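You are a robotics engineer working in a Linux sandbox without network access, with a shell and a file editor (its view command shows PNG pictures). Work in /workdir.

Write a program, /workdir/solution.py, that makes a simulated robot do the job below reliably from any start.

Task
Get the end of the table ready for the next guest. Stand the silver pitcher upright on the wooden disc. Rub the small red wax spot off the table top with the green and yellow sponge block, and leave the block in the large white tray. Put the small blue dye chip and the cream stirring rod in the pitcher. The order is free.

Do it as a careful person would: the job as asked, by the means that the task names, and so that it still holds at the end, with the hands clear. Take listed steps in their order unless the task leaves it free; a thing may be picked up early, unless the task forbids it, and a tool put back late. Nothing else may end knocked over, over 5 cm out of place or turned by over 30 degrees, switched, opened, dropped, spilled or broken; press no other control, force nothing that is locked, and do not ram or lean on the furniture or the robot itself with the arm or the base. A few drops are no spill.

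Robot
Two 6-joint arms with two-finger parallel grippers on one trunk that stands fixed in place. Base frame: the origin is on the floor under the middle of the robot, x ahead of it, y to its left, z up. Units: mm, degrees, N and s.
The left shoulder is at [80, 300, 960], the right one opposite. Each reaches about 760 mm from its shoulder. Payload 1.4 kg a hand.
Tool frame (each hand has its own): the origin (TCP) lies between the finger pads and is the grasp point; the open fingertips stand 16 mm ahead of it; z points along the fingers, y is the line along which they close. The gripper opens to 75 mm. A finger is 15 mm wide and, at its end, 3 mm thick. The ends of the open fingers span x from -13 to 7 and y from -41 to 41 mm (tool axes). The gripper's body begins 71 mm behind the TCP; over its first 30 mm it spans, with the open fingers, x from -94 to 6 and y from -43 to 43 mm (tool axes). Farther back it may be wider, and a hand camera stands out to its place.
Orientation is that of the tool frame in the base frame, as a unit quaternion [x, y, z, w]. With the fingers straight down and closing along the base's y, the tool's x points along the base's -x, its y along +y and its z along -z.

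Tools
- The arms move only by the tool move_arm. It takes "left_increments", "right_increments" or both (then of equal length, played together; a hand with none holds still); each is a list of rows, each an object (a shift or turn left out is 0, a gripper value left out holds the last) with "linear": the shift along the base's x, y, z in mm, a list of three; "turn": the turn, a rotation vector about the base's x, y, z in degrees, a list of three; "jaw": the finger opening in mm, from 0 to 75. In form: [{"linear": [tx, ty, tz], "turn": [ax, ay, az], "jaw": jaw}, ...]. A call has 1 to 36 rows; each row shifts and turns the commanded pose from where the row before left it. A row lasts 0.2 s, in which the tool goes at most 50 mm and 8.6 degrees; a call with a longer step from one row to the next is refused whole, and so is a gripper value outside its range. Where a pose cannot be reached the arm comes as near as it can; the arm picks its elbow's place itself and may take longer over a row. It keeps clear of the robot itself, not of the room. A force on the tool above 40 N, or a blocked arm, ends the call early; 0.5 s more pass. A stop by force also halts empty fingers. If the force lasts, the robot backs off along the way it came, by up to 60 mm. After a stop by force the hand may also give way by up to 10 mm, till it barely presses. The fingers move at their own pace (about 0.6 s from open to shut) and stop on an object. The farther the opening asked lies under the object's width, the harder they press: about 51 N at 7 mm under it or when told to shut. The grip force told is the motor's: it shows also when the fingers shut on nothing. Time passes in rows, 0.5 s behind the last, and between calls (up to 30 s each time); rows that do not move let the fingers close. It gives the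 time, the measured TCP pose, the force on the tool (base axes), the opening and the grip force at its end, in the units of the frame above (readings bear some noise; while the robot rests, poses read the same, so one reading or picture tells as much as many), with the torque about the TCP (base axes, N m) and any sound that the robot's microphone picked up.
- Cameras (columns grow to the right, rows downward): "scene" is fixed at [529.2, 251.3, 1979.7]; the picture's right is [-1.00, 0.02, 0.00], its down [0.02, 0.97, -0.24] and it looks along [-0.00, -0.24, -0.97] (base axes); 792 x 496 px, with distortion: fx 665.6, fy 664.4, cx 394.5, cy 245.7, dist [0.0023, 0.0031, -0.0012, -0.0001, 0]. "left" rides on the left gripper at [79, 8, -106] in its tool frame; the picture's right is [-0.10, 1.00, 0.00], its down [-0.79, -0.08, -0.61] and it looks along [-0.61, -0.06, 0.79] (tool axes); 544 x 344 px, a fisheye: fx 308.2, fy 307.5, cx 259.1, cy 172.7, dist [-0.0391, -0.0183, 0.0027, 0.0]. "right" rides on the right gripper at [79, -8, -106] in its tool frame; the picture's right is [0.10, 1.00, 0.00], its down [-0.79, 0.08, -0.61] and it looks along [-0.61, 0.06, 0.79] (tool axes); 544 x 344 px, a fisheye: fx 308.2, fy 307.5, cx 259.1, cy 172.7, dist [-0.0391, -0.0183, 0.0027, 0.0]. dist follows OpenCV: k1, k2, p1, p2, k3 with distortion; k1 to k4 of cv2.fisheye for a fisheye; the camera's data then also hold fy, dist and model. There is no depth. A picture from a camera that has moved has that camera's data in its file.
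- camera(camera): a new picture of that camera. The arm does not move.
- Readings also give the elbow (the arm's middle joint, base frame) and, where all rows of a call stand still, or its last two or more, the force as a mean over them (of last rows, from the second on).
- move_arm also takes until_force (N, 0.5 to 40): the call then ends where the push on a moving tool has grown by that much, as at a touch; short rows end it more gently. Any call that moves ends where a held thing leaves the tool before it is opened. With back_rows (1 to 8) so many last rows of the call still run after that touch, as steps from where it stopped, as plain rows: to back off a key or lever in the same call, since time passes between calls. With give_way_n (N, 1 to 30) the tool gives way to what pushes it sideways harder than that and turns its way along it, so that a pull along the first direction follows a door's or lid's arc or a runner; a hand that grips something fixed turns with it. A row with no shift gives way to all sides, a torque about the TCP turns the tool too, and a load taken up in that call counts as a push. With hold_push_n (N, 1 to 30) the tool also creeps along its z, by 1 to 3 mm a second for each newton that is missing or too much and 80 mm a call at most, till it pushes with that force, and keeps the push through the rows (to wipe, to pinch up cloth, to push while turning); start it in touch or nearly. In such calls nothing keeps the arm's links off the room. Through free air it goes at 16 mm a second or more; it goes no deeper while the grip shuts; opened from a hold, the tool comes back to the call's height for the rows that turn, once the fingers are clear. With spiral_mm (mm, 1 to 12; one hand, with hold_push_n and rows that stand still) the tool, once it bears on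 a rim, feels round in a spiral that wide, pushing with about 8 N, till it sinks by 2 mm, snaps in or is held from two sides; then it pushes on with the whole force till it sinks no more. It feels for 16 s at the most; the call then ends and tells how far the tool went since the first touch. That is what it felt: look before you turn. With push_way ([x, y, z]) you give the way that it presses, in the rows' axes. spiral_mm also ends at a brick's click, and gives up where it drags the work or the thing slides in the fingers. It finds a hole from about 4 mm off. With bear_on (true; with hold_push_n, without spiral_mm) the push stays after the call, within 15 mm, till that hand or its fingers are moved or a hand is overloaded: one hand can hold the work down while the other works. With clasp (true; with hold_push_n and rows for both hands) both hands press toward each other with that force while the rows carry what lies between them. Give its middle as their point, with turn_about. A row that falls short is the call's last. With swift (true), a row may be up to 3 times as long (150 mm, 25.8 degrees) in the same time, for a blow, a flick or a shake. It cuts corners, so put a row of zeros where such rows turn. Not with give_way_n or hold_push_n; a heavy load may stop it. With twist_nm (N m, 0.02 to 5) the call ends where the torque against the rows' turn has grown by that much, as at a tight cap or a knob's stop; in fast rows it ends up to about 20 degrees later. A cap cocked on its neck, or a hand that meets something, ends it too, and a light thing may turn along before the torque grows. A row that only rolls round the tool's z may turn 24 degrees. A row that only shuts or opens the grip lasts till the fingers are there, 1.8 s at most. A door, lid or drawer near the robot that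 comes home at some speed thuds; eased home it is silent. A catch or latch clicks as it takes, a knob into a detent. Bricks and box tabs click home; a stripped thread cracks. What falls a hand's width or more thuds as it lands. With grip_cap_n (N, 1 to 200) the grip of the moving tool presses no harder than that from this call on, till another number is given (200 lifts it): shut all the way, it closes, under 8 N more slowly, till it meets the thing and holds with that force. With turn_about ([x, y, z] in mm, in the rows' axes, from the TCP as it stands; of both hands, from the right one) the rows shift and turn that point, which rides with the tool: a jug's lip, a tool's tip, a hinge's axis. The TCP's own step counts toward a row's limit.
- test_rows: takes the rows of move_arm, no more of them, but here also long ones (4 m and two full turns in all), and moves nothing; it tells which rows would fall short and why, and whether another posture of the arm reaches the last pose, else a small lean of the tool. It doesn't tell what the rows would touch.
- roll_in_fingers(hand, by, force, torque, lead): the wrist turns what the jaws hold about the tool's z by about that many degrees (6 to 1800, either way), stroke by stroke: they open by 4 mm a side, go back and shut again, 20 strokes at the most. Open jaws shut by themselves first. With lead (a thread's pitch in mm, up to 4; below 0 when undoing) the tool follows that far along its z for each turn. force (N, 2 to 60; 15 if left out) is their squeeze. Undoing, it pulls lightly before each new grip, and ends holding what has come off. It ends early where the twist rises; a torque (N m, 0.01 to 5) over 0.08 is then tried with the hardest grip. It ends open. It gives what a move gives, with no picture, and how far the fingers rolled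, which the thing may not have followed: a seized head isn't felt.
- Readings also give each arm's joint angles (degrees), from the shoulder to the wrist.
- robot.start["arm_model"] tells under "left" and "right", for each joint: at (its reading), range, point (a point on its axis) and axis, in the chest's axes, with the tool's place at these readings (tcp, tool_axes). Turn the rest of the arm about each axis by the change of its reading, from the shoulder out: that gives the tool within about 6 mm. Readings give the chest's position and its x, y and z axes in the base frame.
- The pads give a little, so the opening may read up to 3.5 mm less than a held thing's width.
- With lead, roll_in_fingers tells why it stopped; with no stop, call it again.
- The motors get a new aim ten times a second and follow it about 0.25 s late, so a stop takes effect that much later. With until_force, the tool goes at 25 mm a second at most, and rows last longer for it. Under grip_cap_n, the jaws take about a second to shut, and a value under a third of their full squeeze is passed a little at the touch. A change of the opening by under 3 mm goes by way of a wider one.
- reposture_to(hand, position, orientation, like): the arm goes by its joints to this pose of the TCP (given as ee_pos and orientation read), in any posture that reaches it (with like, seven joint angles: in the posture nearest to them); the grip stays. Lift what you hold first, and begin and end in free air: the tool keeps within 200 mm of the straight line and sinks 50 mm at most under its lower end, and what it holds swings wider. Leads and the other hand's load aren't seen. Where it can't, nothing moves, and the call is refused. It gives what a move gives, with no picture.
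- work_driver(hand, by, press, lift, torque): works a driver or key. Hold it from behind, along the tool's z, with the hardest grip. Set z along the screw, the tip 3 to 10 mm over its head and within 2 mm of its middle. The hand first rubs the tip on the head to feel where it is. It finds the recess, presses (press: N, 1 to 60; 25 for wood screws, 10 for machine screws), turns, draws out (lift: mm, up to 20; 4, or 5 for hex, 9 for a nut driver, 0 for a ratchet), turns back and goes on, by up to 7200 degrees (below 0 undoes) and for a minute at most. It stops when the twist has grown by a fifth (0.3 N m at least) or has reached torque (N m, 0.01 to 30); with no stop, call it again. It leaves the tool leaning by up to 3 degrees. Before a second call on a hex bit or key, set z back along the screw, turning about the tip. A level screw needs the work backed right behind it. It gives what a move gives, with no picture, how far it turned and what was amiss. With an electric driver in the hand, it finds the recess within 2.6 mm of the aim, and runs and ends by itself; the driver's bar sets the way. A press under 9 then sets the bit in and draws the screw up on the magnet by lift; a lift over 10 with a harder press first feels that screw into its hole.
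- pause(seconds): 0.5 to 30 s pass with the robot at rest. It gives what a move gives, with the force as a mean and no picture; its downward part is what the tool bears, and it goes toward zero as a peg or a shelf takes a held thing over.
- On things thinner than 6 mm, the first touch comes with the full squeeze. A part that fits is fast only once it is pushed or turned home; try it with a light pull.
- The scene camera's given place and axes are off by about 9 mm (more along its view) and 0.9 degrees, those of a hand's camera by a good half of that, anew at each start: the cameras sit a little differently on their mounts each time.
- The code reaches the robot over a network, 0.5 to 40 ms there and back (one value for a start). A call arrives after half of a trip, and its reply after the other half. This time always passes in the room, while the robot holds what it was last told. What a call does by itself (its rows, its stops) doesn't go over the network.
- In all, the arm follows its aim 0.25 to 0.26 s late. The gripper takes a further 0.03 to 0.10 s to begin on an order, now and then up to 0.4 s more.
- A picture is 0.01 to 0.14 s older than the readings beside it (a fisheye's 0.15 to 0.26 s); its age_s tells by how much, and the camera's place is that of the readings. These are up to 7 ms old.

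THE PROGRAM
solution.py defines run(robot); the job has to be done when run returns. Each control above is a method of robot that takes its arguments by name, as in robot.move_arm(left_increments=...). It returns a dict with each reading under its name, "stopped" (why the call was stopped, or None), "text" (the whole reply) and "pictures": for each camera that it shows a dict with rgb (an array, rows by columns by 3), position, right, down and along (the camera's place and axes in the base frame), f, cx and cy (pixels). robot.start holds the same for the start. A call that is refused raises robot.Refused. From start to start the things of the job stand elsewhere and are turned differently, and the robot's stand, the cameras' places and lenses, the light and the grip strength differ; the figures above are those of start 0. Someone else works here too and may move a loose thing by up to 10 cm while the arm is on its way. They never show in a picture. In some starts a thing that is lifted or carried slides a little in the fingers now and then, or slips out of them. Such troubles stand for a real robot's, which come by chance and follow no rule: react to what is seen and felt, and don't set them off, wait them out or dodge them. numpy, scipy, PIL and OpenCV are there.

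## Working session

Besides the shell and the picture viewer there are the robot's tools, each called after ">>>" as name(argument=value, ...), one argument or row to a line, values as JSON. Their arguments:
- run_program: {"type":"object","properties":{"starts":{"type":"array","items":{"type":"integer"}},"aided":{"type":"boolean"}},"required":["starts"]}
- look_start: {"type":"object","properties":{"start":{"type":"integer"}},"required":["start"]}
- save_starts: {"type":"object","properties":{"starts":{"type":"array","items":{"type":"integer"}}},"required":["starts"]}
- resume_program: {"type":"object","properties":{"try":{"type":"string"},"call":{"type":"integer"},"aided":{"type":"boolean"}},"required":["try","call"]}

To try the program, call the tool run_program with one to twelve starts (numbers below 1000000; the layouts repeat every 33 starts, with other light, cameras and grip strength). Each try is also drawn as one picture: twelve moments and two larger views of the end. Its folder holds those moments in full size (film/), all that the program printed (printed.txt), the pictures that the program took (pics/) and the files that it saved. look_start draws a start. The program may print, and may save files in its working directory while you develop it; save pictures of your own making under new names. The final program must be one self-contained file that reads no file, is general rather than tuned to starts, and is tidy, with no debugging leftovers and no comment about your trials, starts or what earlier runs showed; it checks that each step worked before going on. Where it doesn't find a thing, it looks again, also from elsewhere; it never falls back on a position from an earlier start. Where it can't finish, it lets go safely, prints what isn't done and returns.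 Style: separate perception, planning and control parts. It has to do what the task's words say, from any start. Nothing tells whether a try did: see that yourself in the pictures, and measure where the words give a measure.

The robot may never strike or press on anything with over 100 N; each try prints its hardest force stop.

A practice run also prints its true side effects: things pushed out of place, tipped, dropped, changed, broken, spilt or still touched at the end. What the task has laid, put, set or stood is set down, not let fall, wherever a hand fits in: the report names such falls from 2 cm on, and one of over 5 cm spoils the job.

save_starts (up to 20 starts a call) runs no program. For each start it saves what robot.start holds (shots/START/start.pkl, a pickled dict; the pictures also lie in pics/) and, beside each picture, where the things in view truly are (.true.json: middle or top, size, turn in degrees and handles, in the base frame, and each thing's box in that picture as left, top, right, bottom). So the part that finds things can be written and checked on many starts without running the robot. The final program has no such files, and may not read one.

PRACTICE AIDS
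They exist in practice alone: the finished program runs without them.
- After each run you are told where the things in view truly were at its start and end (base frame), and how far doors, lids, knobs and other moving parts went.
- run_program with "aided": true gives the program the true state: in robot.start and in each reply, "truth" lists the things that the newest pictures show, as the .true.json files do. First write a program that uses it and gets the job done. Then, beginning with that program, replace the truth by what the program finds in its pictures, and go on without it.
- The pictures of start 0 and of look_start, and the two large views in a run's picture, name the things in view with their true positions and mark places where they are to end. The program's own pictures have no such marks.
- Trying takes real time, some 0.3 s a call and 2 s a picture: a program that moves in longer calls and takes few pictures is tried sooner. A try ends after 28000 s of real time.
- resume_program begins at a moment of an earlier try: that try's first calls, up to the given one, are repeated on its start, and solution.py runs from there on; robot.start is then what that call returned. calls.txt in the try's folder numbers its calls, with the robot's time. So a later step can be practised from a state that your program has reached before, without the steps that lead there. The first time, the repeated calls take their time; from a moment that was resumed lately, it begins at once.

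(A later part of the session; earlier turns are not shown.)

```bash
cd /workdir; cat parts/p7_job.py
```

```text
# ======================================================================================
# The job
# ======================================================================================

THINGS = ("tray", "pitcher", "disc", "jar", "sponge", "chip", "rod")
MOST_STEPS, MOST_ALARMS = 26, 4
FARTHEST_MOVE = 150.0


class Moved(Trouble):
    """A thing is not where it was last seen."""


@contextmanager
def reporting(doing):
    """Lets the job go on after trouble in something that it can try anew, or do without."""
    try:
        yield
    except Trouble as trouble:
        print(f"In {doing}: {trouble}.")


def has_moved(thing, before, after):
    shift, angle = gap_between(before, after)
    return shift > 15 or thing in ("pitcher", "rod") and angle > 15


def parked(hand):
    return joints_for(hand, aimed_tool(hand, [300, 450 * SIDE[hand], 1100], 25))


class Job:
    """Looks, takes the step that the strategy chooses, and looks again, till nothing is left to do."""

    def __init__(self, robot):
        self.robot, self.world = robot, World(robot.start)
        self.arms = {hand: Arm(robot, self.world, hand) for hand in SIDE}
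        self.failures, self.alarms = [], 0

    def planner(self):
        return Strategy(self.world, self.failures)

    def run(self):
        """Tells what is left undone."""
        self.prepare()
        for _ in range(MOST_STEPS):
            step = self.planner().next_step()
            if not step.hand and self.planner().undone():
                self.look_around(self.unseen)
                step = self.planner().next_step()
            if not step.hand:
                break
            self.attempt(step)
        step = self.planner().tray_back(last=True)
        if step.hand:
            self.attempt(step)
        return self.planner().undone()

    def attempt(self, step):
        try:
            self.carry_out(step)
            self.alarms = 0
        except Trouble as trouble:
            print(f"With the {step.thing}: {trouble}.")
            if isinstance(trouble, Moved):
                self.alarms += 1
            else:
                self.failures.append(step)
            self.recover(step.hand)
        self.park(step.hand)
        self.survey()

    # ---- looking

    def view(self, camera):
        """A new picture, placed by the present estimate."""
        return self.world.view(camera, self.robot.camera(camera=camera)["pictures"][camera])

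    def look(self, camera):
        """A new picture that has refined the estimate."""
        return self.world.track(self.view(camera))

    def prepare(self):
        """Gets the arms out of the scene camera's way, finds the things, and matches each arm with them."""
        world = self.world
        for hand in SIDE:
            world.fit_mount(hand, self.robot.start["pictures"][hand])
            with reporting("raising the arms"):
                self.unfold(hand)
        for _ in range(3):
            view = self.view("scene")
            if world.search(view, "table"):
                break
        else:
            raise Trouble("the table is not to be seen")
        for thing in THINGS:
            world.search(view, thing)
        world.check_wax(world.track(view))
        for hand in SIDE:
            self.park(hand)
        for hand in SIDE:
            for posture in self.planner().lookouts(hand)[:2]:
                with reporting("looking around"):
                    self.arms[hand].travel(posture)
                    self.look(hand)
            self.park(hand)
        self.survey()

    def survey(self):
        """Finds every thing anew with the scene camera, and what it does not show with the hands' cameras."""
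        world, view = self.world, self.look("scene")
        for thing in THINGS:
            gone = not world.locate(view, thing) and world.is_absent(view, thing)
            if gone and thing not in ("tray", "disc", *world.holders):
                world.forget(thing)
        world.check_wax(view)
        self.look_around(self.missing)
        if world.tray_home is None and "tray" in world.anchors:
            world.tray_home = inverse(world.pose("table")) @ world.pose("tray")

    def missing(self):
        things = [thing for thing in THINGS if thing not in self.world.anchors and thing != "jar"]
        return things + ["wax"] * (self.world.spot is None)

    def unseen(self):
        """What is missing, and what has been dealt with but not seen since."""
        world = self.world
        inside = [thing for thing in world.riding_with("pitcher") if thing not in world.seen_inside]
        return self.missing() + inside + ["wax"] * world.rubbed_unseen

    def look_around(self, sought):
        """Looks from one side after another, for as long as sought names any things."""
        world = self.world
        for hand in SIDE:
            for posture in self.planner().lookouts(hand):
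                if not sought():
                    break
                with reporting("looking around"):
                    self.arms[hand].travel(posture)
                for camera in (hand, "scene"):
                    view = self.look(camera)
                    for thing in sought():
                        if thing == "wax":
                            world.check_wax(view)
                        else:
                            world.locate(view, thing)
            self.park(hand)

    def notice_moves(self, hand, target):
        """Looks with a hand's camera and the scene's, and follows what has been moved.

        Tells which things have moved, and whether the target seems gone without showing elsewhere."""
        def seems_gone(name):
            return any(world.is_absent(view, name) for view in (near, far)) and \
                not any(world.is_present(view, name) for view in (near, far))

        world, before = self.world, self.world.poses()
        near, far = self.look(hand), self.look("scene")
        standing_free = [thing for thing in THINGS if thing in before and thing not in world.holders]
        if target in standing_free and world.held(hand) != "pitcher":
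            world.refit(near, target)
        lost = [thing for thing in standing_free
                if seems_gone(thing) and not any(world.search(view, thing, FARTHEST_MOVE) for view in (far, near))]
        moved = [thing for thing in standing_free if has_moved(thing, before[thing], world.pose(thing))]
        shaded = world.held(hand) and not world.is_absent(far, target)
        return moved, target in lost and not shaded

    def confirm(self, hand, thing):
        """Makes sure that a thing is still in its place, and that nothing has been put in the way to it."""
        moved, lost = self.notice_moves(hand, thing)
        if moved and self.alarms < MOST_ALARMS:
            raise Moved(f"the {moved[0]} has been moved")
        if lost and self.alarms < MOST_ALARMS / 2:
            raise Moved(f"the {thing} does not show in its place")

    # ---- handling

    def unfold(self, hand):
        """Parks a hand before any thing is known.

        Before it rises it draws away from its own base if it is folded against it, and aside if it hangs low."""
        world, arm, tool = self.world, self.arms[hand], self.world.tool(hand)
        if own_gap(world.joints[hand]) < 0:
            arm.move(shifted(tool, 55 * unit((tool[:3, 3] - arm_base(hand)) * [1, 1, 0])))
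        elif place(tool, PALM)[:, 2].min() < TABLE_Z:
            arm.move(shifted(tool, [0, 60 * SIDE[hand], 0]))
        rise = arm.line_to(shifted(world.tool(hand), max(TABLE_Z + 90 - tool[2, 3], 0) * UP))
        arm.follow(np.vstack([rise[leeway(rise) > 2], parked(hand)]), QUICK)

    def park(self, hand):
        """Takes an empty hand out of the way; if that fails, it draws clear, looks, and tries again."""
        for _ in range(4):
            with reporting("drawing back"):
                if np.abs(self.world.joints[hand] - parked(hand)).max() > 4:
                    self.arms[hand].travel(parked(hand))
                return
            self.draw_clear(hand)
            self.look("scene")
        raise Trouble(f"the {hand} arm cannot be drawn back")

    def carry_out(self, step):
        self.approach(step)
        if step.thing == "tray":
            self.slide_tray(step)
        elif step.dragged:
            self.drag_chip(step)
        else:
            self.pick_up(step)
            if len(step.stations) > 1:
                self.wipe(step.hand)
            self.put_down(step.hand, step.stations[-1])

    def approach(self, step):
        """Brings the fingers around a thing, or their tip over it, looking twice on the way."""
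        def target(back):
            return world.pose(thing) @ step.grip @ frame((0, 0, -back))

        world, thing, hand, arm = self.world, step.thing, step.hand, self.arms[step.hand]
        arm.set_jaws(0 if step.dragged else HOLDS[thing].before)
        arm.travel(self.planner().viewpoint(hand, target(0)))
        self.confirm(hand, thing)
        arm.travel(world.joints_to(hand, target(STAND_OFF)))
        self.confirm(hand, thing)
        arm.arrive(target(STAND_OFF / 2), within=2.5)
        arm.arrive(target(0), within=2)

    def grasp(self, hand, thing):
        """Shuts the fingers; if they have only caught the side of the rod's knob, they reach deeper and shut again."""
        arm, hold = self.arms[hand], HOLDS[thing]
        width = arm.shut(hold)
        if thing == "rod" and 2 * ROD_THIN + 1 < width < 2 * ROD_THICK - 2:
            arm.set_jaws(2 * ROD_THICK + 9)
            arm.move(self.world.tool(hand) @ frame((0, 0, 6)), GENTLE, within=2)
            width = arm.shut(hold)
        if not hold.widths[0] < width < hold.widths[1]:
            raise Trouble("the grip missed")

    def pick_up(self, step):
        world, thing, hand, arm = self.world, step.thing, step.hand, self.arms[step.hand]
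        self.grasp(hand, thing)
        lifted = self.planner().lifted(hand, thing, step.tip) @ step.grip
        world.put(thing, world.pose(thing), IN_HAND_SIGMA.get(thing, resting(3, 3)), hand)
        world.lifts[thing] += 1
        if thing == "pitcher":
            arm.exert(9.81 * MASSES["pitcher"] * UP, world.anchors["pitcher"][:3] @ [0, 0, 50, 1])
        arm.move(lifted, GENTLE, within=5)
        if world.is_tracked(thing):
            self.look(hand)

    def tool_for(self, hand, station, pose):
        """The tool's pose that brings its load to a pose of a station."""
        world = self.world
        grip = np.eye(4) if station.of_tool else inverse(world.pose(world.held(hand))) @ world.tool(hand)
        return world.pose(station.base) @ pose @ grip

    def bring(self, hand, station):
        """Brings a hand's load to the entry of the best goal, also if it slides or things are moved meanwhile."""
        world, arm, choice = self.world, self.arms[hand], None
        for short in [130] * (station.base != "table") + [0] * 4:
            choice = self.planner().goal_for_load(hand, station, choice)
            if choice is None:
                raise Trouble("no place for it is in reach")
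            entry, goal = station.entries[choice], station.goals[choice]
            arm.travel(world.joints_to(hand, self.tool_for(hand, station, entry)), short)
            moved, lost = self.notice_moves(hand, station.base)
            if lost and not self.alarms:
                raise Moved(f"the {station.base} does not show in its place")
            shift, angle = gap_between(world.tool(hand), self.tool_for(hand, station, entry))
            if not short and not moved and shift < 25 and angle < 12:
                arm.arrive(self.tool_for(hand, station, entry), within=2.5)
                return entry, goal
        raise Trouble("things do not stay in their places")

    def put_down(self, hand, station):
        world, arm, thing = self.world, self.arms[hand], self.world.held(hand)
        entry, goal = self.bring(hand, station)
        arm.move(self.tool_for(hand, station, between(entry, goal, [0.7])[0]), GENTLE, within=2.5)
        arm.move(self.tool_for(hand, station, goal), GENTLE, learn=0)
        arm.relax()
        arm.set_jaws(max(HOLDS[thing].after, world.opening(hand) + 8))
        if station.of_tool:
            world.put(thing, world.pose("pitcher"), resting(3, 3), "pitcher")
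            arm.move(self.tool_for(hand, station, entry), GENTLE)
        else:
            holder = "pitcher" if station.base == "pitcher" else None
            world.put(thing, world.pose(station.base) @ goal, resting(6, 6), holder)
            arm.move(world.tool(hand) @ BACKED_OFF, GENTLE)
        if station.base == "pitcher":
            view = self.look(hand)
            for inside in world.riding_with("pitcher"):
                world.search_pitcher(view, inside)

    def wipe(self, hand):
        """Presses the sponge on the wax and rubs in circles."""
        world, arm = self.world, self.arms[hand]
        station = self.planner().wax_station()
        down = self.tool_for(hand, station, self.bring(hand, station)[1])
        on_wax = shifted(world.pose("sponge"), down[:3, 3] - world.tool(hand)[:3, 3])
        room = self.planner().room_around("sponge", on_wax)
        arm.move(down, GENTLE, learn=0)
        arm.exert(-5 * UP)
        turns = np.radians(np.arange(0, 1801, 30))
        radii = np.clip(room - 10, 6, 26) * np.minimum(1, np.minimum(0.4 + turns / 25, np.minimum(turns, turns[::-1])))
        strokes = np.stack([radii * np.cos(turns), radii * np.sin(turns), 0 * turns], 1)
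        arm.follow(world.joints_to(hand, frame(down[:3, 3] + strokes, down[:3, :3])), STEADY, learn=0)
        world.rubbings, world.rubbed_unseen = world.rubbings + 1, True
        arm.relax()
        arm.move(shifted(down, 30 * UP))

    def slide_tray(self, step):
        """Slides the tray over the table, with its wall loose between the fingers."""
        world, hand, arm, station = self.world, step.hand, self.arms[step.hand], step.stations[0]
        arm.set_jaws(straddling_opening(step.grip), HOLDS["tray"].squeeze)
        planner, start = self.planner(), world.tool(hand)
        grip = inverse(world.pose("tray")) @ start
        world.slides += 1
        arm.exert((0, 0, 0))
        try:
            arm.move(world.pose("table") @ station.goals[step.choices[0]] @ grip, GENTLE, within=15, learn=0.7)
        finally:
            poses = planner.imagine("tray", planner.slid(start, world.tool(hand))).poses
            for thing in set(planner.load("tray")) - set(world.holders):
                world.put(thing, poses[thing], resting(12, 5))
        arm.relax()
        arm.set_jaws(HOLDS["tray"].after)
        arm.move(world.tool(hand) @ BACKED_OFF, GENTLE)

    def drag_chip(self, step):
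        """Presses a fingertip lightly on the chip and draws it over the table."""
        world, hand, arm = self.world, step.hand, self.arms[step.hand]
        goal = world.pose("table") @ step.stations[0].goals[step.choices[0]]
        down = shifted(world.tool(hand), -OVER_CHIP * UP)
        world.drags += 1
        arm.move(down, GENTLE, learn=0)
        arm.exert(-3 * UP)
        arm.move(down, GENTLE, learn=0)
        arm.move(shifted(down, (goal - world.pose("chip"))[:3, 3]), GENTLE, learn=0)
        world.put("chip", goal, resting(20, 30))
        arm.relax()
        arm.move(shifted(world.tool(hand), 25 * UP), GENTLE)

    # ---- after trouble

    def recover(self, hand):
        """Sets down what a hand still holds, at a free place or else on the spot, and draws the hand clear."""
        world, arm, thing = self.world, self.arms[hand], self.world.held(hand)
        for as_it_hangs in (False, True) * 2:
            if not world.held(hand) or arm.has_lost_its_load():
                break
            with reporting(f"setting the {thing} down"):
                self.set_aside(hand, as_it_hangs)
                return
            if as_it_hangs and world.held(hand) and self.lower(hand):
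                break
        if world.held(hand):
            world.let_go(thing, resting(20, 20))
        self.draw_clear(hand)

    def set_aside(self, hand, as_it_hangs):
        world, thing = self.world, self.world.held(hand)
        with reporting(f"lifting the {thing}"):
            self.arms[hand].move(shifted(world.tool(hand), 15 * UP), GENTLE)
        if self.arms[hand].has_lost_its_load():
            raise Trouble("it is no longer in the fingers")
        station = self.planner().table_station(thing)
        self.put_down(hand, self.planner().as_it_hangs(hand, station) if as_it_hangs else station)
        world.let_go(thing, resting(20, 20) if as_it_hangs else resting(6, 6))

    def lower(self, hand):
        """Lowers a load that is over the table, and tells whether it has come down."""
        def height():
            pose = world.pose(thing)
            return place(pose, BODIES[thing][:, :3])[:, 2].min() - world.support_z(pose[:3, 3])

        world, arm, thing = self.world, self.arms[hand], self.world.held(hand)
        if arm.has_lost_its_load() or not over_table(world.pose("table"), world.pose(thing)[:3, 3], 25):
            return False
        with reporting(f"lowering the {thing}"):
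            arm.move(shifted(world.tool(hand), -height() * UP), GENTLE)
        return height() < 25

    def draw_clear(self, hand):
        """Eases off, opens the fingers, and takes them a short way from whatever is near."""
        arm, wide = self.arms[hand], max(self.world.opening(hand) + 16, 42)
        for _ in range(4):
            with reporting("letting go"):
                arm.relax()
                arm.set_jaws(wide)
                break
        with reporting("drawing clear"):
            arm.move(self.planner().way_out(hand), GENTLE)


def run(robot):
    job = Job(robot)
    try:
        undone = job.run()
    except Trouble as trouble:
        undone = [str(trouble)] + (job.planner().undone() if "table" in job.world.anchors else [])
    print("Not done: " + "; ".join(undone) + "." if undone else "The job is done.")
```

```bash
cd /workdir; sed -n 1,160p parts/p5_plan.py; grep -n "def aimed_tool" -A14 parts/*.py
```

```text
# ======================================================================================
# Planning: grips, places to put things, and the choice among them
# ======================================================================================

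# How each thing is handled: the openings before and after the grip, the squeeze, the range of openings that
# show it to be held, and whether it is first touched lightly.
Hold = namedtuple("Hold", "before after squeeze widths lightly_first", defaults=[False])
HOLDS = {"pitcher": Hold(46, 46, 200, (2, 26)), "sponge": Hold(75, 75, 12, (8, 62)), "tray": Hold(40, 40, 20, (0, 40)),
         "chip": Hold(50, 29, 20, (8, 33), True), "rod": Hold(37, 32, 40, (4, 20), True)}
STAND_OFF = 45.0
BACKED_OFF = frame((0, 0, -STAND_OFF))
PAD = np.array([[x, 0, z] for z in np.arange(FINGERTIP, -45, -1.0)
                for x in np.arange(FINGER_FRONT, np.interp(-z, -FINGER_Z, FINGER_BACK), -1.0)])


def pinches(point, yaw, leans, cover):
    """Tool frames that close level along a heading, either way round, and lean about it.

    The fingers reach down to the point, and the lowest cover mm of their pads are centred over it."""
    frames = []
    for flip, lean in itertools.product((-90, 90), leans):
        axes = turn(2, yaw + flip) @ turn(1, lean) @ FINGERS_DOWN
        pad = PAD @ axes.T
        part = pad[pad[:, 2] < pad[:, 2].min() + cover]
        frames.append(frame(point - np.append((part.min(0) + part.max(0))[:2] / 2, part[:, 2].min()), axes))
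    return np.array(frames)


def lean_of(tools):
    return 180 - tilt_of(tools)


def either_way(*leans):
    return np.unique([sign * lean for lean in leans for sign in (1, -1)])


def pitcher_grips():
    """Pinches of the wall below the rim, clear of handle and spout, and of the handle."""
    wall = np.vstack([pinches((PITCHER_RADIUS + 1, 0, PITCHER_HEIGHT - depth), 0, either_way(*leans), depth)
                      for depth, leans in ((30, (0, 15, 30, 40)), (25, (48, 54)), (20, (60,)), (16, (65,)))])
    rim = np.vstack([standing(0, 0, 0, side * angle) @ wall for side in (1, -1) for angle in range(40, 151, 10)])
    handle = np.vstack([pinches((HANDLE_X[0] + 2, 0, HANDLE_Z[1] - depth), 90, either_way(*leans), depth)
                        for depth, leans in ((45, (20, 30, 40, 48, 55, 62)), (35, (55, 62, 68)), (26, (62, 68, 74)))])
    handle = handle[handle[:, 0, 2] < 0]
    return np.vstack([rim, handle]), np.append((np.maximum(lean_of(rim) - 48, 0) / 18) ** 2,
                                               (np.maximum(handle[:, 2, 3] - 70, 0) / 20) ** 2)


def sponge_grips():
    """Pinches across the sponge; a leaning hand holds it a little higher, and nearer to the arm."""
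    frames = np.vstack([pinches((0, 0, 8 + lean / 10), 90, either_way(lean), SPONGE_HEIGHT - 8 - lean / 10)
                        for lean in (0, 10, 20, 30, 38, 45)])
    return shifted(frames, -15 * frames[:, :3, 2] * [1, 0, 0]), (lean_of(frames) / 45) ** 2


def chip_grips():
    """Pinches from all sides: best across two of the chip's faces, and at need squarely across its sharp corners."""
    yaws, leans = np.arange(5, 180, 10), either_way(0, 12, 22, 30, 36, 41, 45, 49, 52, 55)
    frames = np.array([pinches((0, 0, 1.5), yaw, leans, 8) for yaw in yaws])
    unsteady = np.interp(np.minimum(yaws, 180 - yaws), (5, 15, 25, 35, 55, 65, 75), (1.3, 1.9, 1.6, 0.2, 0, 0.05, 0.3))
    return frames.reshape(-1, 4, 4), ((lean_of(frames) / 50) ** 2 + unsteady[:, None]).ravel()


def fingertip_over(hand, point):
    """Tool frames that hold the shut fingers' lowest edge over a point; the hand reaches farthest on its side."""
    lean, roll, swing = box((0, 20, 35, 45, 52, 58, 64), either_way(0, 45, 75, 90), range(-30, 31, 15)).T
    axes = aimed_tool(hand, point, lean, roll, swing)[:, :3, :3]
    end = place(frame(axes=axes), box((FINGER_BACK[0], FINGER_FRONT), either_way(FINGER_THICKNESS[0]), [FINGERTIP]))
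    lowest = end[..., 2:] < end[..., 2:].min(1, keepdims=True) + 1
    return frame(point - (end * lowest).sum(1) / lowest.sum(1), axes)


def rod_grips():
    """Pinches of the knob, also rolled about the rod; those had better reach deeper, or it rolls away from them.

    The shaft is only pinched where the knob cannot be got at."""
    frames, costs, leans = [], [], np.arange(-48, 49, 12)
    knob, shaft = (pinches((0, 0, -depth), 90, leans, 2 * depth) for depth in (ROD_THICK, ROD_THIN + 1))
    for x, roll in itertools.product((52, 64, 76), np.arange(-60, 61, 12)):
        deeper = max(abs(roll) - 12, 0) / 4
        for share in (1, 0.5) if deeper else (1,):
            frames.append(frame(rod_axis([x])[0], turn(0, roll)) @ knob @ frame((0, 0, share * deeper)))
            costs.append(0.5 * (lean_of(knob) / 48) ** 2 + 0.5 * (roll / 45 / share) ** 2 + 0.3 * (x > 70))
    for x, roll in itertools.product((-50, -20, 10), (-10, 0, 10)):
        frames.append(frame(rod_axis([x])[0], turn(0, roll)) @ shaft)
        costs.append(4 + 0.5 * (lean_of(shaft) / 48) ** 2 + (x / 50) ** 2)
    return np.vstack(frames), np.concatenate(costs)


WALL_SLOPE = np.degrees(np.arctan2(TRAY_SLOPE, TRAY_HEIGHT))


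def straddling_opening(grip):
    """The opening that leaves the tray's wall just loose between the fingers, so that they cannot tilt it."""
    return 10 + 25 * np.tan(np.arcsin(abs(grip[2, 1])) - np.radians(WALL_SLOPE))


def tray_grips():
    """The fingers astride the sloping wall along its straight parts; to reach farther, they may slope more than it."""
    walls, costs = [], []
    for more in (0, 8, 16, 24):
        wall = frame((-TRAY_SLOPE / 3, 0, TRAY_HEIGHT - 13), turn(1, WALL_SLOPE + more))
        walls.append(wall @ pinches((0, 0, -10), 0, np.arange(-45, 46, 15), 23))
        costs.append((lean_of(walls[-1]) / 70) ** 2 + (more / 20) ** 2)
    points, normals = along_polygon(ring(TRAY_LENGTH, TRAY_WIDTH, 50, 0), 30)
    straight = np.abs(normals).max(1) > 0.999
    frames = standing(*points[straight].T, 0, heading(normals[straight]))[:, None] @ np.vstack(walls)
    return frames.reshape(-1, 4, 4), np.tile(np.concatenate(costs), straight.sum())


# How far from its middle the table's friction on the tray acts, and the fingers' friction along its wall.
FRICTION_RADIUS, WALL_FRICTION = 145.0, 0.5


def slid_tray(points, shifts, middle):
    """How the tray moves when points of its wall are taken along; all in its frame, as is the middle of its weight."""
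    points, shifts = np.broadcast_arrays(points[..., :2], shifts[..., :2])
    at_end = np.abs(points[..., 0]) - TRAY_LENGTH / 2 > np.abs(points[..., 1]) - TRAY_WIDTH / 2
    centre, angle, step = middle + 0 * points, np.zeros(at_end.shape), shifts / 8
    for number in range(8):
        wall = np.where(at_end, 0, np.pi / 2) + angle
        across = np.stack([np.cos(wall), np.sin(wall)], -1)
        along = across[..., ::-1] * [-1, 1]
        lever = (points + (number + 0.5) * step - centre)[..., ::-1] * [-1, 1] / FRICTION_RADIUS
        sticking = step - lever * dot(lever, step) / (1 + dot(lever, lever))
        slant = dot(sticking, along) / (dot(sticking, across) + 1e-9)
        force = across + along * np.where(np.abs(slant) < WALL_FRICTION, slant,
                                          WALL_FRICTION * np.sign(dot(sticking, along) * dot(step, across)))
        force *= dot(step, across) / dot(force + lever * dot(lever, force), across)
        centre, angle = centre + force, angle + dot(lever, force)[..., 0] / FRICTION_RADIUS
    return standing(centre[..., 0], centre[..., 1], 0, np.degrees(angle)) @ frame(-np.append(middle, 0))


def tray_gap(first, second):
    """How far what stands in the tray is moved between two of its poses."""
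    spots = box((-120, 120), (-50, 50), (0,))
    return np.linalg.norm(place(first, spots) - place(second, spots), axis=-1).max(-1)


# For each thing: the tool's frames in the thing's own, and what speaks against each of them.
GRIPS = {"pitcher": pitcher_grips(), "sponge": sponge_grips(), "chip": chip_grips(), "rod": rod_grips(),
         "tray": tray_grips()}

# Where a thing may go, in the frame of a base thing: its goals, the poses from which it goes straight to them,
# and what speaks against each.  A station of the tool tells these of the tool instead of its load.
Station = namedtuple("Station", "base goals entries costs of_tool", defaults=[False])

# A step of the job: a hand takes a thing with a grip, tips it so far as it lifts it, and brings it to the chosen
# goal of each station in turn; or it only drags the thing there under a fingertip.
Transfer = namedtuple("Transfer", "cost thing hand grip tip stations choices dragged", defaults=[False])
NO_TRANSFER = Transfer(np.inf, None, None, None, 0, (), ())
EXTRA_STEP, HOPELESS = 1.5, 25.0
AT_HOME, OVER_CHIP = 32.0, 6.0


def strain(value, least, ample):
    """0 where a margin is ample, rising to 1 where it is the least that will do, and infinite below."""
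    return np.where(value < least, np.inf, (np.maximum(ample - value, 0) / (ample - least)) ** 2)
parts/p0_base.py:177:def aimed_tool(hand, position, pitch, roll=0.0, swing=0.0):
parts/p0_base.py-178-    """A tool pose whose fingers lean outward, away from the arm's base, by pitch."""
parts/p0_base.py-179-    position = np.asarray(position, float)
parts/p0_base.py-180-    axes = turn(2, heading(position - arm_base(hand))) @ turn(1, -np.asarray(pitch)) @ turn(0, swing)
parts/p0_base.py-181-    return frame(position, axes @ turn(2, roll) @ FINGERS_DOWN)
parts/p0_base.py-182-
parts/p0_base.py-183-
parts/p0_base.py-184-def ring(length, width, corner, z, count=4):
parts/p0_base.py-185-    """The outline of a rounded rectangle at a height, anticlockwise."""
parts/p0_base.py-186-    points = []
parts/p0_base.py-187-    for quarter, (sx, sy) in enumerate([(1, 1), (-1, 1), (-1, -1), (1, -1)]):
parts/p0_base.py-188-        for angle in (quarter + np.linspace(0, 1, count)) * np.pi / 2:
parts/p0_base.py-189-            points.append([sx * (length / 2 - corner) + corner * np.cos(angle),
parts/p0_base.py-190-                           sy * (width / 2 - corner) + corner * np.sin(angle), z])
parts/p0_base.py-191-    return np.array(points)
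```

```bash
cd /workdir; sed -n 160,520p parts/p5_plan.py
```

```text
    return np.where(value < least, np.inf, (np.maximum(ample - value, 0) / (ample - least)) ** 2)


def from_above(base, goals, height, costs):
    kept = np.isfinite(costs)
    return Station(base, goals[kept], shifted(goals[kept], height * UP), costs[kept])


# The hand reaches farther the more it leans, so it may tip what it lifts: degrees, and what speaks against it.
TIPS = {0: 0.0, 10: 0.3, 20: 0.9}


def raised(poses, height, tip, toward):
    """Upright things lifted clear of a height, and tipped toward a point."""
    outward = unit((poses[..., :3, 3] - toward) * [1, 1, 0])
    return frame(poses[..., :3, 3] + (height + 55 * np.sin(np.radians(tip))) * UP,
                 from_rotvec(np.cross(outward, UP) * tip) @ poses[..., :3, :3])


def grid(xs, ys, z, yaws):
    x, y, yaw = box(xs, ys, yaws).T
    return standing(x, y, z, yaw)


# How deep the hand goes into the pitcher: its lean, and the tool's place outward of the axis and above the foot.
DIPS = ((20, -4, 62), (25, 2, 61), (30, 10, 62), (35, 18, 61), (40, 22, 68), (45, 24, 78), (50, 22, 86),
        (55, 18, 94), (60, 12, 104), (65, 0, 113))


def chip_station():
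    """The fingers as deep in the pitcher as the hand allows; it may lean more while it comes over the rim."""
    def dipped(lean, out, z):
        return frame((out, 0, z), turn(1, -lean) @ FINGERS_DOWN)

    ways = np.array([between(dipped(lean + more, out - more / 2, PITCHER_HEIGHT + 34), dipped(lean, out, z),
                             np.linspace(0, 1, 6)) for lean, out, z in DIPS for more in (0, 10, 20)])
    ways = (standing(0, 0, 0, np.arange(0, 360, 10))[:, None, None] @ ways).reshape(-1, 6, 4, 4)
    spheres = np.vstack([HAND_BODY, finger_spheres(HOLDS["chip"].after)])
    ways = ways[[(distance_to("pitcher", place(way, spheres[:, :3])) - spheres[:, 3]).min() > 2.5 for way in ways]]
    costs = (ways[:, -1, 2, 3] - 61) / 18 + gap_between(ways[:, 0], ways[:, -1])[1] / 80
    return Station("pitcher", ways[:, -1], ways[:, 0], costs, of_tool=True)


def rod_station():
    """The rod leaning in the pitcher, away from the handle; it comes from above or along its length."""
    yaws = np.arange(45, 316, 15)
    rolls = [frame(rod_axis([0])[0], turn(0, roll)) @ frame(-rod_axis([0])[0]) for roll in range(-100, 101, 20)]
    goals = np.vstack([standing(0, 0, 0, yaws) @ leaning_rod(-40, 5) @ roll for roll in rolls])
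    outward = unit(goals[:, :3, 0] * [1, 1, 0])
    entries = np.vstack([shifted(goals, (PITCHER_HEIGHT + 12) * UP + out * outward) for out in (25, 70)])
    return Station("pitcher", np.vstack([goals, goals]), entries, np.zeros(len(entries)))


FILLING_STATIONS = {"chip": chip_station(), "rod": rod_station()}


class Planner:
    """Chooses hands, grips and goals among the things as they stand, or as they are imagined to."""

    def __init__(self, world, failures=(), poses=None):
        self.world, self.failures = world, failures
        self.poses = world.poses() if poses is None else poses
        self.picks = {}

    def imagine(self, thing, pose):
        """A planner for when a thing, with all that rides on it, stands elsewhere."""
        change, moved = pose @ inverse(self.poses[thing]), self.load(thing)
        return type(self)(self.world, self.failures,
                          {name: change @ old if name in moved else old for name, old in self.poses.items()})

    def after(self, transfer):
        """A planner for when a transfer has been made."""
        station = transfer.stations[-1]
        pose = self.poses[station.base] @ station.goals[transfer.choices[-1]]
        if transfer.thing == "tray":
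            pose = self.slid(self.poses["tray"] @ transfer.grip, pose @ transfer.grip)
        return self.imagine(transfer.thing, pose)

    def space(self, hand, *without):
        return Space(self.world, hand, self.poses, without)

    def knows(self, *things):
        return all(thing in self.poses for thing in things)

    def is_in_tray(self, thing):
        return self.knows(thing, "tray") and in_tray(self.poses["tray"], self.poses[thing][:3, 3], TRAY_SLOPE)

    def load(self, thing):
        """A thing and all that moves with it."""
        if thing == "tray":
            return [name for name in self.poses if name != "table" and self.is_in_tray(name)]
        return [thing, *self.world.riding_with(thing)]

    def room_around(self, thing, poses, *without):
        """How far a thing would be from the others at some poses; only the sponge may come on the wax."""
        space = self.space(None, "table", *self.load(thing), *without)
        if thing != "sponge" and self.world.has_wax():
            space.poses["wax"] = self.poses["table"] @ frame(self.world.wax.mean(0))
        return space.body_gaps(poses, BODIES[thing])

    def nearer_hand(self, thing):
        return min(SIDE, key=lambda hand: flat_distance(self.poses[thing], frame(arm_base(hand))))

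    # ---- what speaks against poses of the tool

    def reach_cost(self, hand, *tools):
        return 2 * strain(np.min([leeway(self.world.rough_joints(hand, t)) for t in tools], 0), 3, 12)

    def room_cost(self, hand, opening, tools, without=()):
        """The fingers may come nearer to things than the rest of the arm, and nearest to the table."""
        tools, space = np.array(tools), self.space(hand, *without)
        body = space.arm_gaps(self.world.rough_joints(hand, tools), HAND_BODY).min(0)
        space.poses["table"] = shifted(space.poses["table"], -7 * UP)
        fingers = space.body_gaps(tools, finger_spheres(opening)).min(0)
        return 3 * strain(body, 0, 20) + 4 * strain(fingers, 0, 9)

    def with_rough_room(self, costs, hand, tools, without):
        """Some costs, each with a quickly found lower bound of its room cost added."""
        costs, kept = costs.copy(), np.isfinite(costs)
        costs[kept] += 3 * strain(self.space(hand, *without).body_gaps(tools[kept], HAND_CORNERS), 0, 20)
        return costs

    def lifted(self, hand, thing, tip):
        """A thing's pose once it is just clear of what it stood on or in; the tray is only slid."""
        pose = self.poses[thing]
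        if thing == "tray":
            return pose
        if self.is_in_tray(thing):
            return raised(pose, TRAY_HEIGHT + 18, tip, arm_base(hand))
        return raised(shifted(pose, 8 * unit((arm_base(hand) - pose[:3, 3]) * [1, 1, 0])), 20, tip, arm_base(hand))

    def pick_costs(self, hand, thing):
        """For each grip, the cost of taking and lifting a thing with it, and how far the thing is tipped."""
        if (hand, thing) not in self.picks:
            (grips, costs), hold = GRIPS[thing], HOLDS[thing]
            tools = self.poses[thing] @ grips
            costs = costs + self.reach_cost(hand, tools, tools @ BACKED_OFF)
            for failure in self.failures:
                if (failure.hand, failure.thing) == (hand, thing):
                    costs += 0.7 * (np.max(gap_between(grips, failure.grip), 0) < 12)
            kept = np.isfinite(costs)
            way = [tools[kept] @ frame((0, 0, -back)) for back in (0, STAND_OFF / 3, STAND_OFF)]
            costs[kept] += self.room_cost(hand, hold.before, way)
            kept, tips = np.isfinite(costs), list(TIPS)[:1 if thing == "tray" else None]
            lifts = np.full((len(tips), len(grips)), np.inf)
            for row, tip in zip(lifts, tips):
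                tools = self.lifted(hand, thing, tip) @ grips[kept]
                room = self.room_cost(hand, 20, [tools], self.load(thing))
                row[kept] = TIPS[tip] + self.reach_cost(hand, tools) + room
            self.picks[hand, thing] = costs + lifts.min(0), np.array(tips)[lifts.argmin(0)]
        return self.picks[hand, thing]

    def pick_cost(self, thing):
        return min(self.pick_costs(hand, thing)[0].min() for hand in SIDE)

    def place_bounds(self, hand, thing, grips, station):
        """For each grip and goal: the tool's poses, their cost for reach alone, and a lower bound of all their cost."""
        goals, entries = (self.poses[station.base] @ poses @ grips[:, None] for poses in station[1:3])
        ways = [goals, entries] + [goals @ BACKED_OFF] * (not station.of_tool)
        reach = station.costs + self.reach_cost(hand, *ways)
        if thing == "tray":
            ends = self.slid(self.poses["tray"] @ grips[:, None], goals)
            reach += (tray_gap(ends, self.poses[station.base] @ station.entries) / 25) ** 2
        return ways, reach, self.with_rough_room(reach, hand, goals, self.ignored(thing, station))

    def ignored(self, thing, station):
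        """What is no obstacle at a station; one of the tool already keeps clear of its base."""
        return self.load(thing) + [station.base] * station.of_tool

    def place_costs(self, hand, thing, grips, station, before, slack=0.3):
        """For each grip, the cost of its best goal, and that goal's number.

        before is each grip's cost so far; grips that cannot come within slack of the best are passed over."""
        if station.of_tool and len(grips) > 1:
            costs, choices = self.place_costs(hand, thing, grips[:1], station, np.zeros(1))
            return costs.repeat(len(grips)), choices.repeat(len(grips))
        ways, reach, bounds = self.place_bounds(hand, thing, np.eye(4)[None] if station.of_tool else grips, station)
        costs, choices = np.full(len(grips), np.inf), np.zeros(len(grips), int)
        for _ in range(15):
            hopes = np.where(bounds < costs[:, None], bounds + before[:, None], np.inf)
            order = np.argsort(hopes, axis=None)[:80]
            pairs = np.unravel_index(order[hopes.flat[order] < (costs + before).min(initial=99) + slack], hopes.shape)
            if not len(pairs[0]):
                break
            exact = reach[pairs] + self.room_cost(hand, HOLDS[thing].after, [way[pairs] for way in ways],
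                                                  self.ignored(thing, station))
            bounds[pairs] = np.inf
            for grip, goal, cost in zip(*pairs, exact):
                if cost < costs[grip]:
                    costs[grip], choices[grip] = cost, goal
        return costs, choices

    def transfer(self, thing, *stations):
        """The best hand and grip to take a thing to some stations in turn."""
        best = NO_TRANSFER
        for hand in SIDE:
            costs, tips = self.pick_costs(hand, thing)
            kept = np.flatnonzero(costs < best.cost)
            if not len(kept):
                continue
            grips, costs, choices = GRIPS[thing][0][kept], costs[kept], []
            for number, station in reversed(list(enumerate(stations))):
                more, choice = self.place_costs(hand, thing, grips, station, costs, 0.3 + 3 * number)
                costs = costs + more
                choices.insert(0, choice)
            if costs.min() < best.cost:
                index = np.argmin(costs)
                best = Transfer(costs[index], thing, hand, grips[index], tips[kept[index]], stations,
                                [choice[index] for choice in choices])
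        return best

    def dragging(self):
        """The best way to drag the chip under a fingertip to a place where it is easier to take."""
        chip, station, best = self.poses["chip"], self.drag_station(), NO_TRANSFER
        for hand, choice in itertools.product(SIDE, np.argsort(station.costs)[:8]):
            tools = fingertip_over(hand, chip[:3, 3] + (CHIP_HEIGHT + OVER_CHIP) * UP)
            shift = (self.poses["table"] @ station.goals[choice] - chip)[:3, 3]
            way = np.array([tools, tools @ BACKED_OFF, shifted(tools, shift + 20 * UP)]
                           + [shifted(tools, share * shift - OVER_CHIP * UP) for share in (0, 0.33, 0.67, 1)])
            costs = station.costs[choice] + (lean_of(tools) / 90) ** 2 + self.reach_cost(hand, *way) / 2
            kept = costs < best.cost
            costs[kept] += self.room_cost(hand, 0, way[:, kept], ["chip"]) / 2
            if costs.min() < best.cost:
                grip = inverse(chip) @ tools[np.argmin(costs)]
                best = Transfer(costs.min(), "chip", hand, grip, 0, [station], [choice], dragged=True)
        return best

    def goal_for_load(self, hand, station, chosen=None):
        """The number of the best goal that is still free for what a hand holds, or None; a chosen one is preferred."""
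        thing = self.world.held(hand)
        grip = inverse(self.poses[thing]) @ self.world.tool(hand)
        station = station._replace(costs=station.costs + (np.arange(len(station.costs)) != chosen))
        if station.base != "pitcher":
            room = self.room_around(thing, self.poses[station.base] @ station.goals, station.base)
            station = station._replace(costs=station.costs + strain(room, 1, 12))
        costs, choices = self.place_costs(hand, thing, grip[None], station, np.zeros(1))
        return choices[0] if np.isfinite(costs[0]) else None

    def viewpoint(self, hand, tool):
        """A posture some way short of a grip, from which the hand's camera shows the thing."""
        tools = np.array([raised(tool @ frame((0, 0, -back)), up, tip, arm_base(hand))
                          for tip in (0, 12, 24) for back, up in ((90, 20), (100, 0), (70, 0))] + [tool @ BACKED_OFF])
        costs = self.reach_cost(hand, tools) + self.room_cost(hand, 50, [tools]) + 0.15 * np.arange(len(tools))
        return self.world.joints_to(hand, tools[np.argmin(costs)])

    def lookouts(self, hand):
        """Postures from which a hand's camera shows what is unseen in the pitcher, and the table from several sides."""
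        base, s = arm_base(hand), SIDE[hand]
        toward = heading(place(self.poses["table"], np.array([[60.0, 0, 0]]))[0] - base)
        stands = ((330, 0, 130, 20, 0), (400, 0, 100, 25, 35), (500, 10, 160, 62, 0), (430, 35, 140, 45, 0),
                  (430, -20, 140, 45, 0))
        tools = [aimed_tool(hand, base + out * turn(2, toward + s * aside)[:, 0] + up * UP, pitch, s * roll)
                 for out, aside, up, pitch, roll in stands]
        unseen = set(self.world.riding_with("pitcher")) - self.world.seen_inside
        return [*(self.over_pitcher(hand) if unseen else []), *joints_for(hand, np.array(tools))]

    def over_pitcher(self, hand):
        """The posture, if any, from which a hand's camera looks most steeply past the fingers into the pitcher."""
        foot, mount = self.poses["pitcher"][:3, 3], self.world.mounts[hand]
        short, up, pitch, roll, swing = box(range(0, 161, 40), (220, 270, 320), range(0, 61, 10), range(-100, 101, 20),
                                            range(-40, 41, 20)).T
        eyes = foot + short[:, None] * unit((arm_base(hand) - foot) * [1, 1, 0]) + up[:, None] * UP
        tools = aimed_tool(hand, eyes, pitch, roll, swing) @ frame(-mount[:3, 3])
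        right, down, along = place(inverse(tools @ mount), foot[None])[:, 0].T
        in_sight = (np.abs(right) < 0.85 * along) & (down > -0.5 * along) & (down < 0.4 * np.abs(right) - 0.25 * along)
        costs = np.where(in_sight, 10 * short / up + self.reach_cost(hand, tools), np.inf)
        kept = np.isfinite(costs)
        costs[kept] += self.room_cost(hand, FULL_OPENING, [shifted(tools[kept], -15 * UP)])
        return [self.world.joints_to(hand, tools[np.argmin(costs)])] if np.isfinite(costs.min()) else []

    def way_out(self, hand):
        """The tool's pose after the short straight move that best gets an empty hand clear."""
        tool, spheres = self.world.tool(hand), carried_spheres(self.world, hand)
        inward = unit((arm_base(hand) - tool[:3, 3]) * [1, 1, 0])
        shifts = STAND_OFF * unit(np.array([-tool[:3, 2], UP - tool[:3, 2], UP, UP + inward, inward, -inward]))
        ways = frame(tool[:3, 3] + np.linspace(0.25, 1, 4)[:, None, None] * shifts, tool[:3, :3])
        joints = self.world.rough_joints(hand, ways)
        gaps = np.minimum(self.space(hand).arm_gaps(joints, spheres), 12).sum(0) - np.arange(len(shifts))
        return shifted(tool, shifts[np.argmax(gaps + 100 * np.minimum(leeway(joints).min(0), 0))])

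    # ---- stations

    def disc_station(self):
        """The pitcher in the middle of the disc, or if need be a little nearer to an arm."""
        disc = self.poses["disc"]
        nearer = [10 * unit((arm_base(hand) - disc[:3, 3]) * [1, 1, 0]) @ disc[:3, :3] for hand in SIDE]
        goals = np.vstack([grid([x], [y], DISC_HEIGHT, range(0, 360, 8)) for x, y, _ in [np.zeros(3), *nearer]])
        room = self.room_around("pitcher", disc @ goals, "disc")
        return from_above("disc", goals, 20, np.linalg.norm(goals[:, :2, 3], axis=1) / 10 + strain(room, 3, 25))

    def tray_station(self):
        """The sponge flat on the tray's floor."""
        goals = grid(np.linspace(-150, 150, 21), np.linspace(-60, 60, 7), TRAY_FLOOR, range(0, 360, 15))
        corners = np.abs(place(goals, PIECES["sponge"]["foam"])[..., :2]).max(1)
        to_wall = (np.array([TRAY_LENGTH, TRAY_WIDTH]) / 2 - TRAY_SLOPE - corners).min(1)
        goals, to_wall = goals[to_wall > 4], to_wall[to_wall > 4]
        room = self.room_around("sponge", self.poses["tray"] @ goals, "tray")
        costs = 1.5 * strain(to_wall, 4, 25) + 2 * strain(room, 12, FAR)
        goals, costs = goals[np.isfinite(costs)], costs[np.isfinite(costs)]
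        toward = place(inverse(self.poses["tray"]), arm_base(self.nearer_hand("tray"))[None])[0]
        return Station("tray", np.vstack([goals] * len(TIPS)),
                       np.vstack([raised(goals, TRAY_HEIGHT + 10, tip, toward) for tip in TIPS]),
                       np.concatenate([costs + cost for cost in TIPS.values()]))

    def wax_station(self):
        """The sponge on the wax, with room to rub."""
        x, y, _ = self.world.wax.mean(0)
        goals = grid([x], [y], 0, range(0, 360, 10))
        room = self.room_around("sponge", self.poses["table"] @ goals)
        return from_above("table", goals, 30, 2 * strain(room, 12, FAR))

    def table_station(self, thing):
        """Free places on the table, off the way that the tray has to go back, and leaving the wax in sight."""
        goals = grid(np.arange(70, 321, 25), np.arange(-225, 226, 25), 0, range(0, 360, 30))
        poses = self.poses["table"] @ goals
        borne = over_table(self.poses["table"], place(poses, BODIES[thing][::5, :3]), 8).all(1) | (thing == "pitcher")
        costs = np.where(borne & over_table(self.poses["table"], poses[:, :3, 3], 65), 0.0, np.inf)
        for planner in self.with_tray_at_home():
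            kept = np.isfinite(costs)
            costs[kept] += strain(planner.room_around(thing, poses[kept]), 12, FAR)
        if self.world.has_wax():
            apart = np.linalg.norm(place(goals, BODIES[thing][::5, :3]) - self.world.spot.mean(0), axis=-1).min(1)
            costs += np.minimum(strain(apart, 40, 70), 4)
        return from_above("table", goals, 20, costs)

    def drag_station(self):
        """Free places within easy reach, to which the chip has a clear way over the table."""
        chip, table = self.poses["chip"], self.poses["table"]
        angle, length = box(range(0, 360, 20), (50, 80, 110)).T
        shifts = np.linspace(0, 1, 6)[:, None, None] * length[:, None] * turn(2, angle)[..., 0]
        ways = frame(chip[:3, 3] + shifts, chip[:3, :3])
        room = self.room_around("chip", ways)
        far = np.min([flat_distance(ways[-1], frame(arm_base(hand))) for hand in SIDE], 0)
        costs = strain(room[-1], 12, FAR) + (np.maximum(far - 610, 0) / 50) ** 2 + length / 300
        clear = (room.min(0) > np.minimum(room[0] - 1, 6)) & over_table(table, ways[-1, :, :3, 3], 45)
        return from_above("table", inverse(table) @ ways[-1], 0, np.where(clear, costs, np.inf))

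    def as_it_hangs(self, hand, station):
        """A station for a load that has moved in the fingers.

        The pitcher rights itself as it is lowered; a small thing is let go before the fingers meet the table."""
        thing, tool = self.world.held(hand), self.world.tool(hand)
        if thing != "pitcher":
            return from_above(station.base, shifted(station.goals, 14 * UP), 20, station.costs)
        pose = self.poses[thing]
        upright = frame(tool[:3, 3], turn(2, yaw_of(pose))) @ frame(-(inverse(pose) @ tool)[:3, 3])
        hanging = inverse(upright) @ pose
        sag = -place(hanging, BODIES[thing][:, :3])[:, 2].min()
        return station._replace(goals=station.goals @ hanging, entries=shifted(station.entries @ hanging, sag * UP))

    def tray_offset(self):
        home = self.world.tray_home
        return 0 if home is None else tray_gap(self.poses["tray"], self.poses["table"] @ home)

    def tray_is_away(self):
        return self.tray_offset() > AT_HOME

    def with_tray_at_home(self):
        """This planner, and if the tray has been drawn from its place, one for when it is back."""
        if not self.tray_is_away():
            return [self]
```

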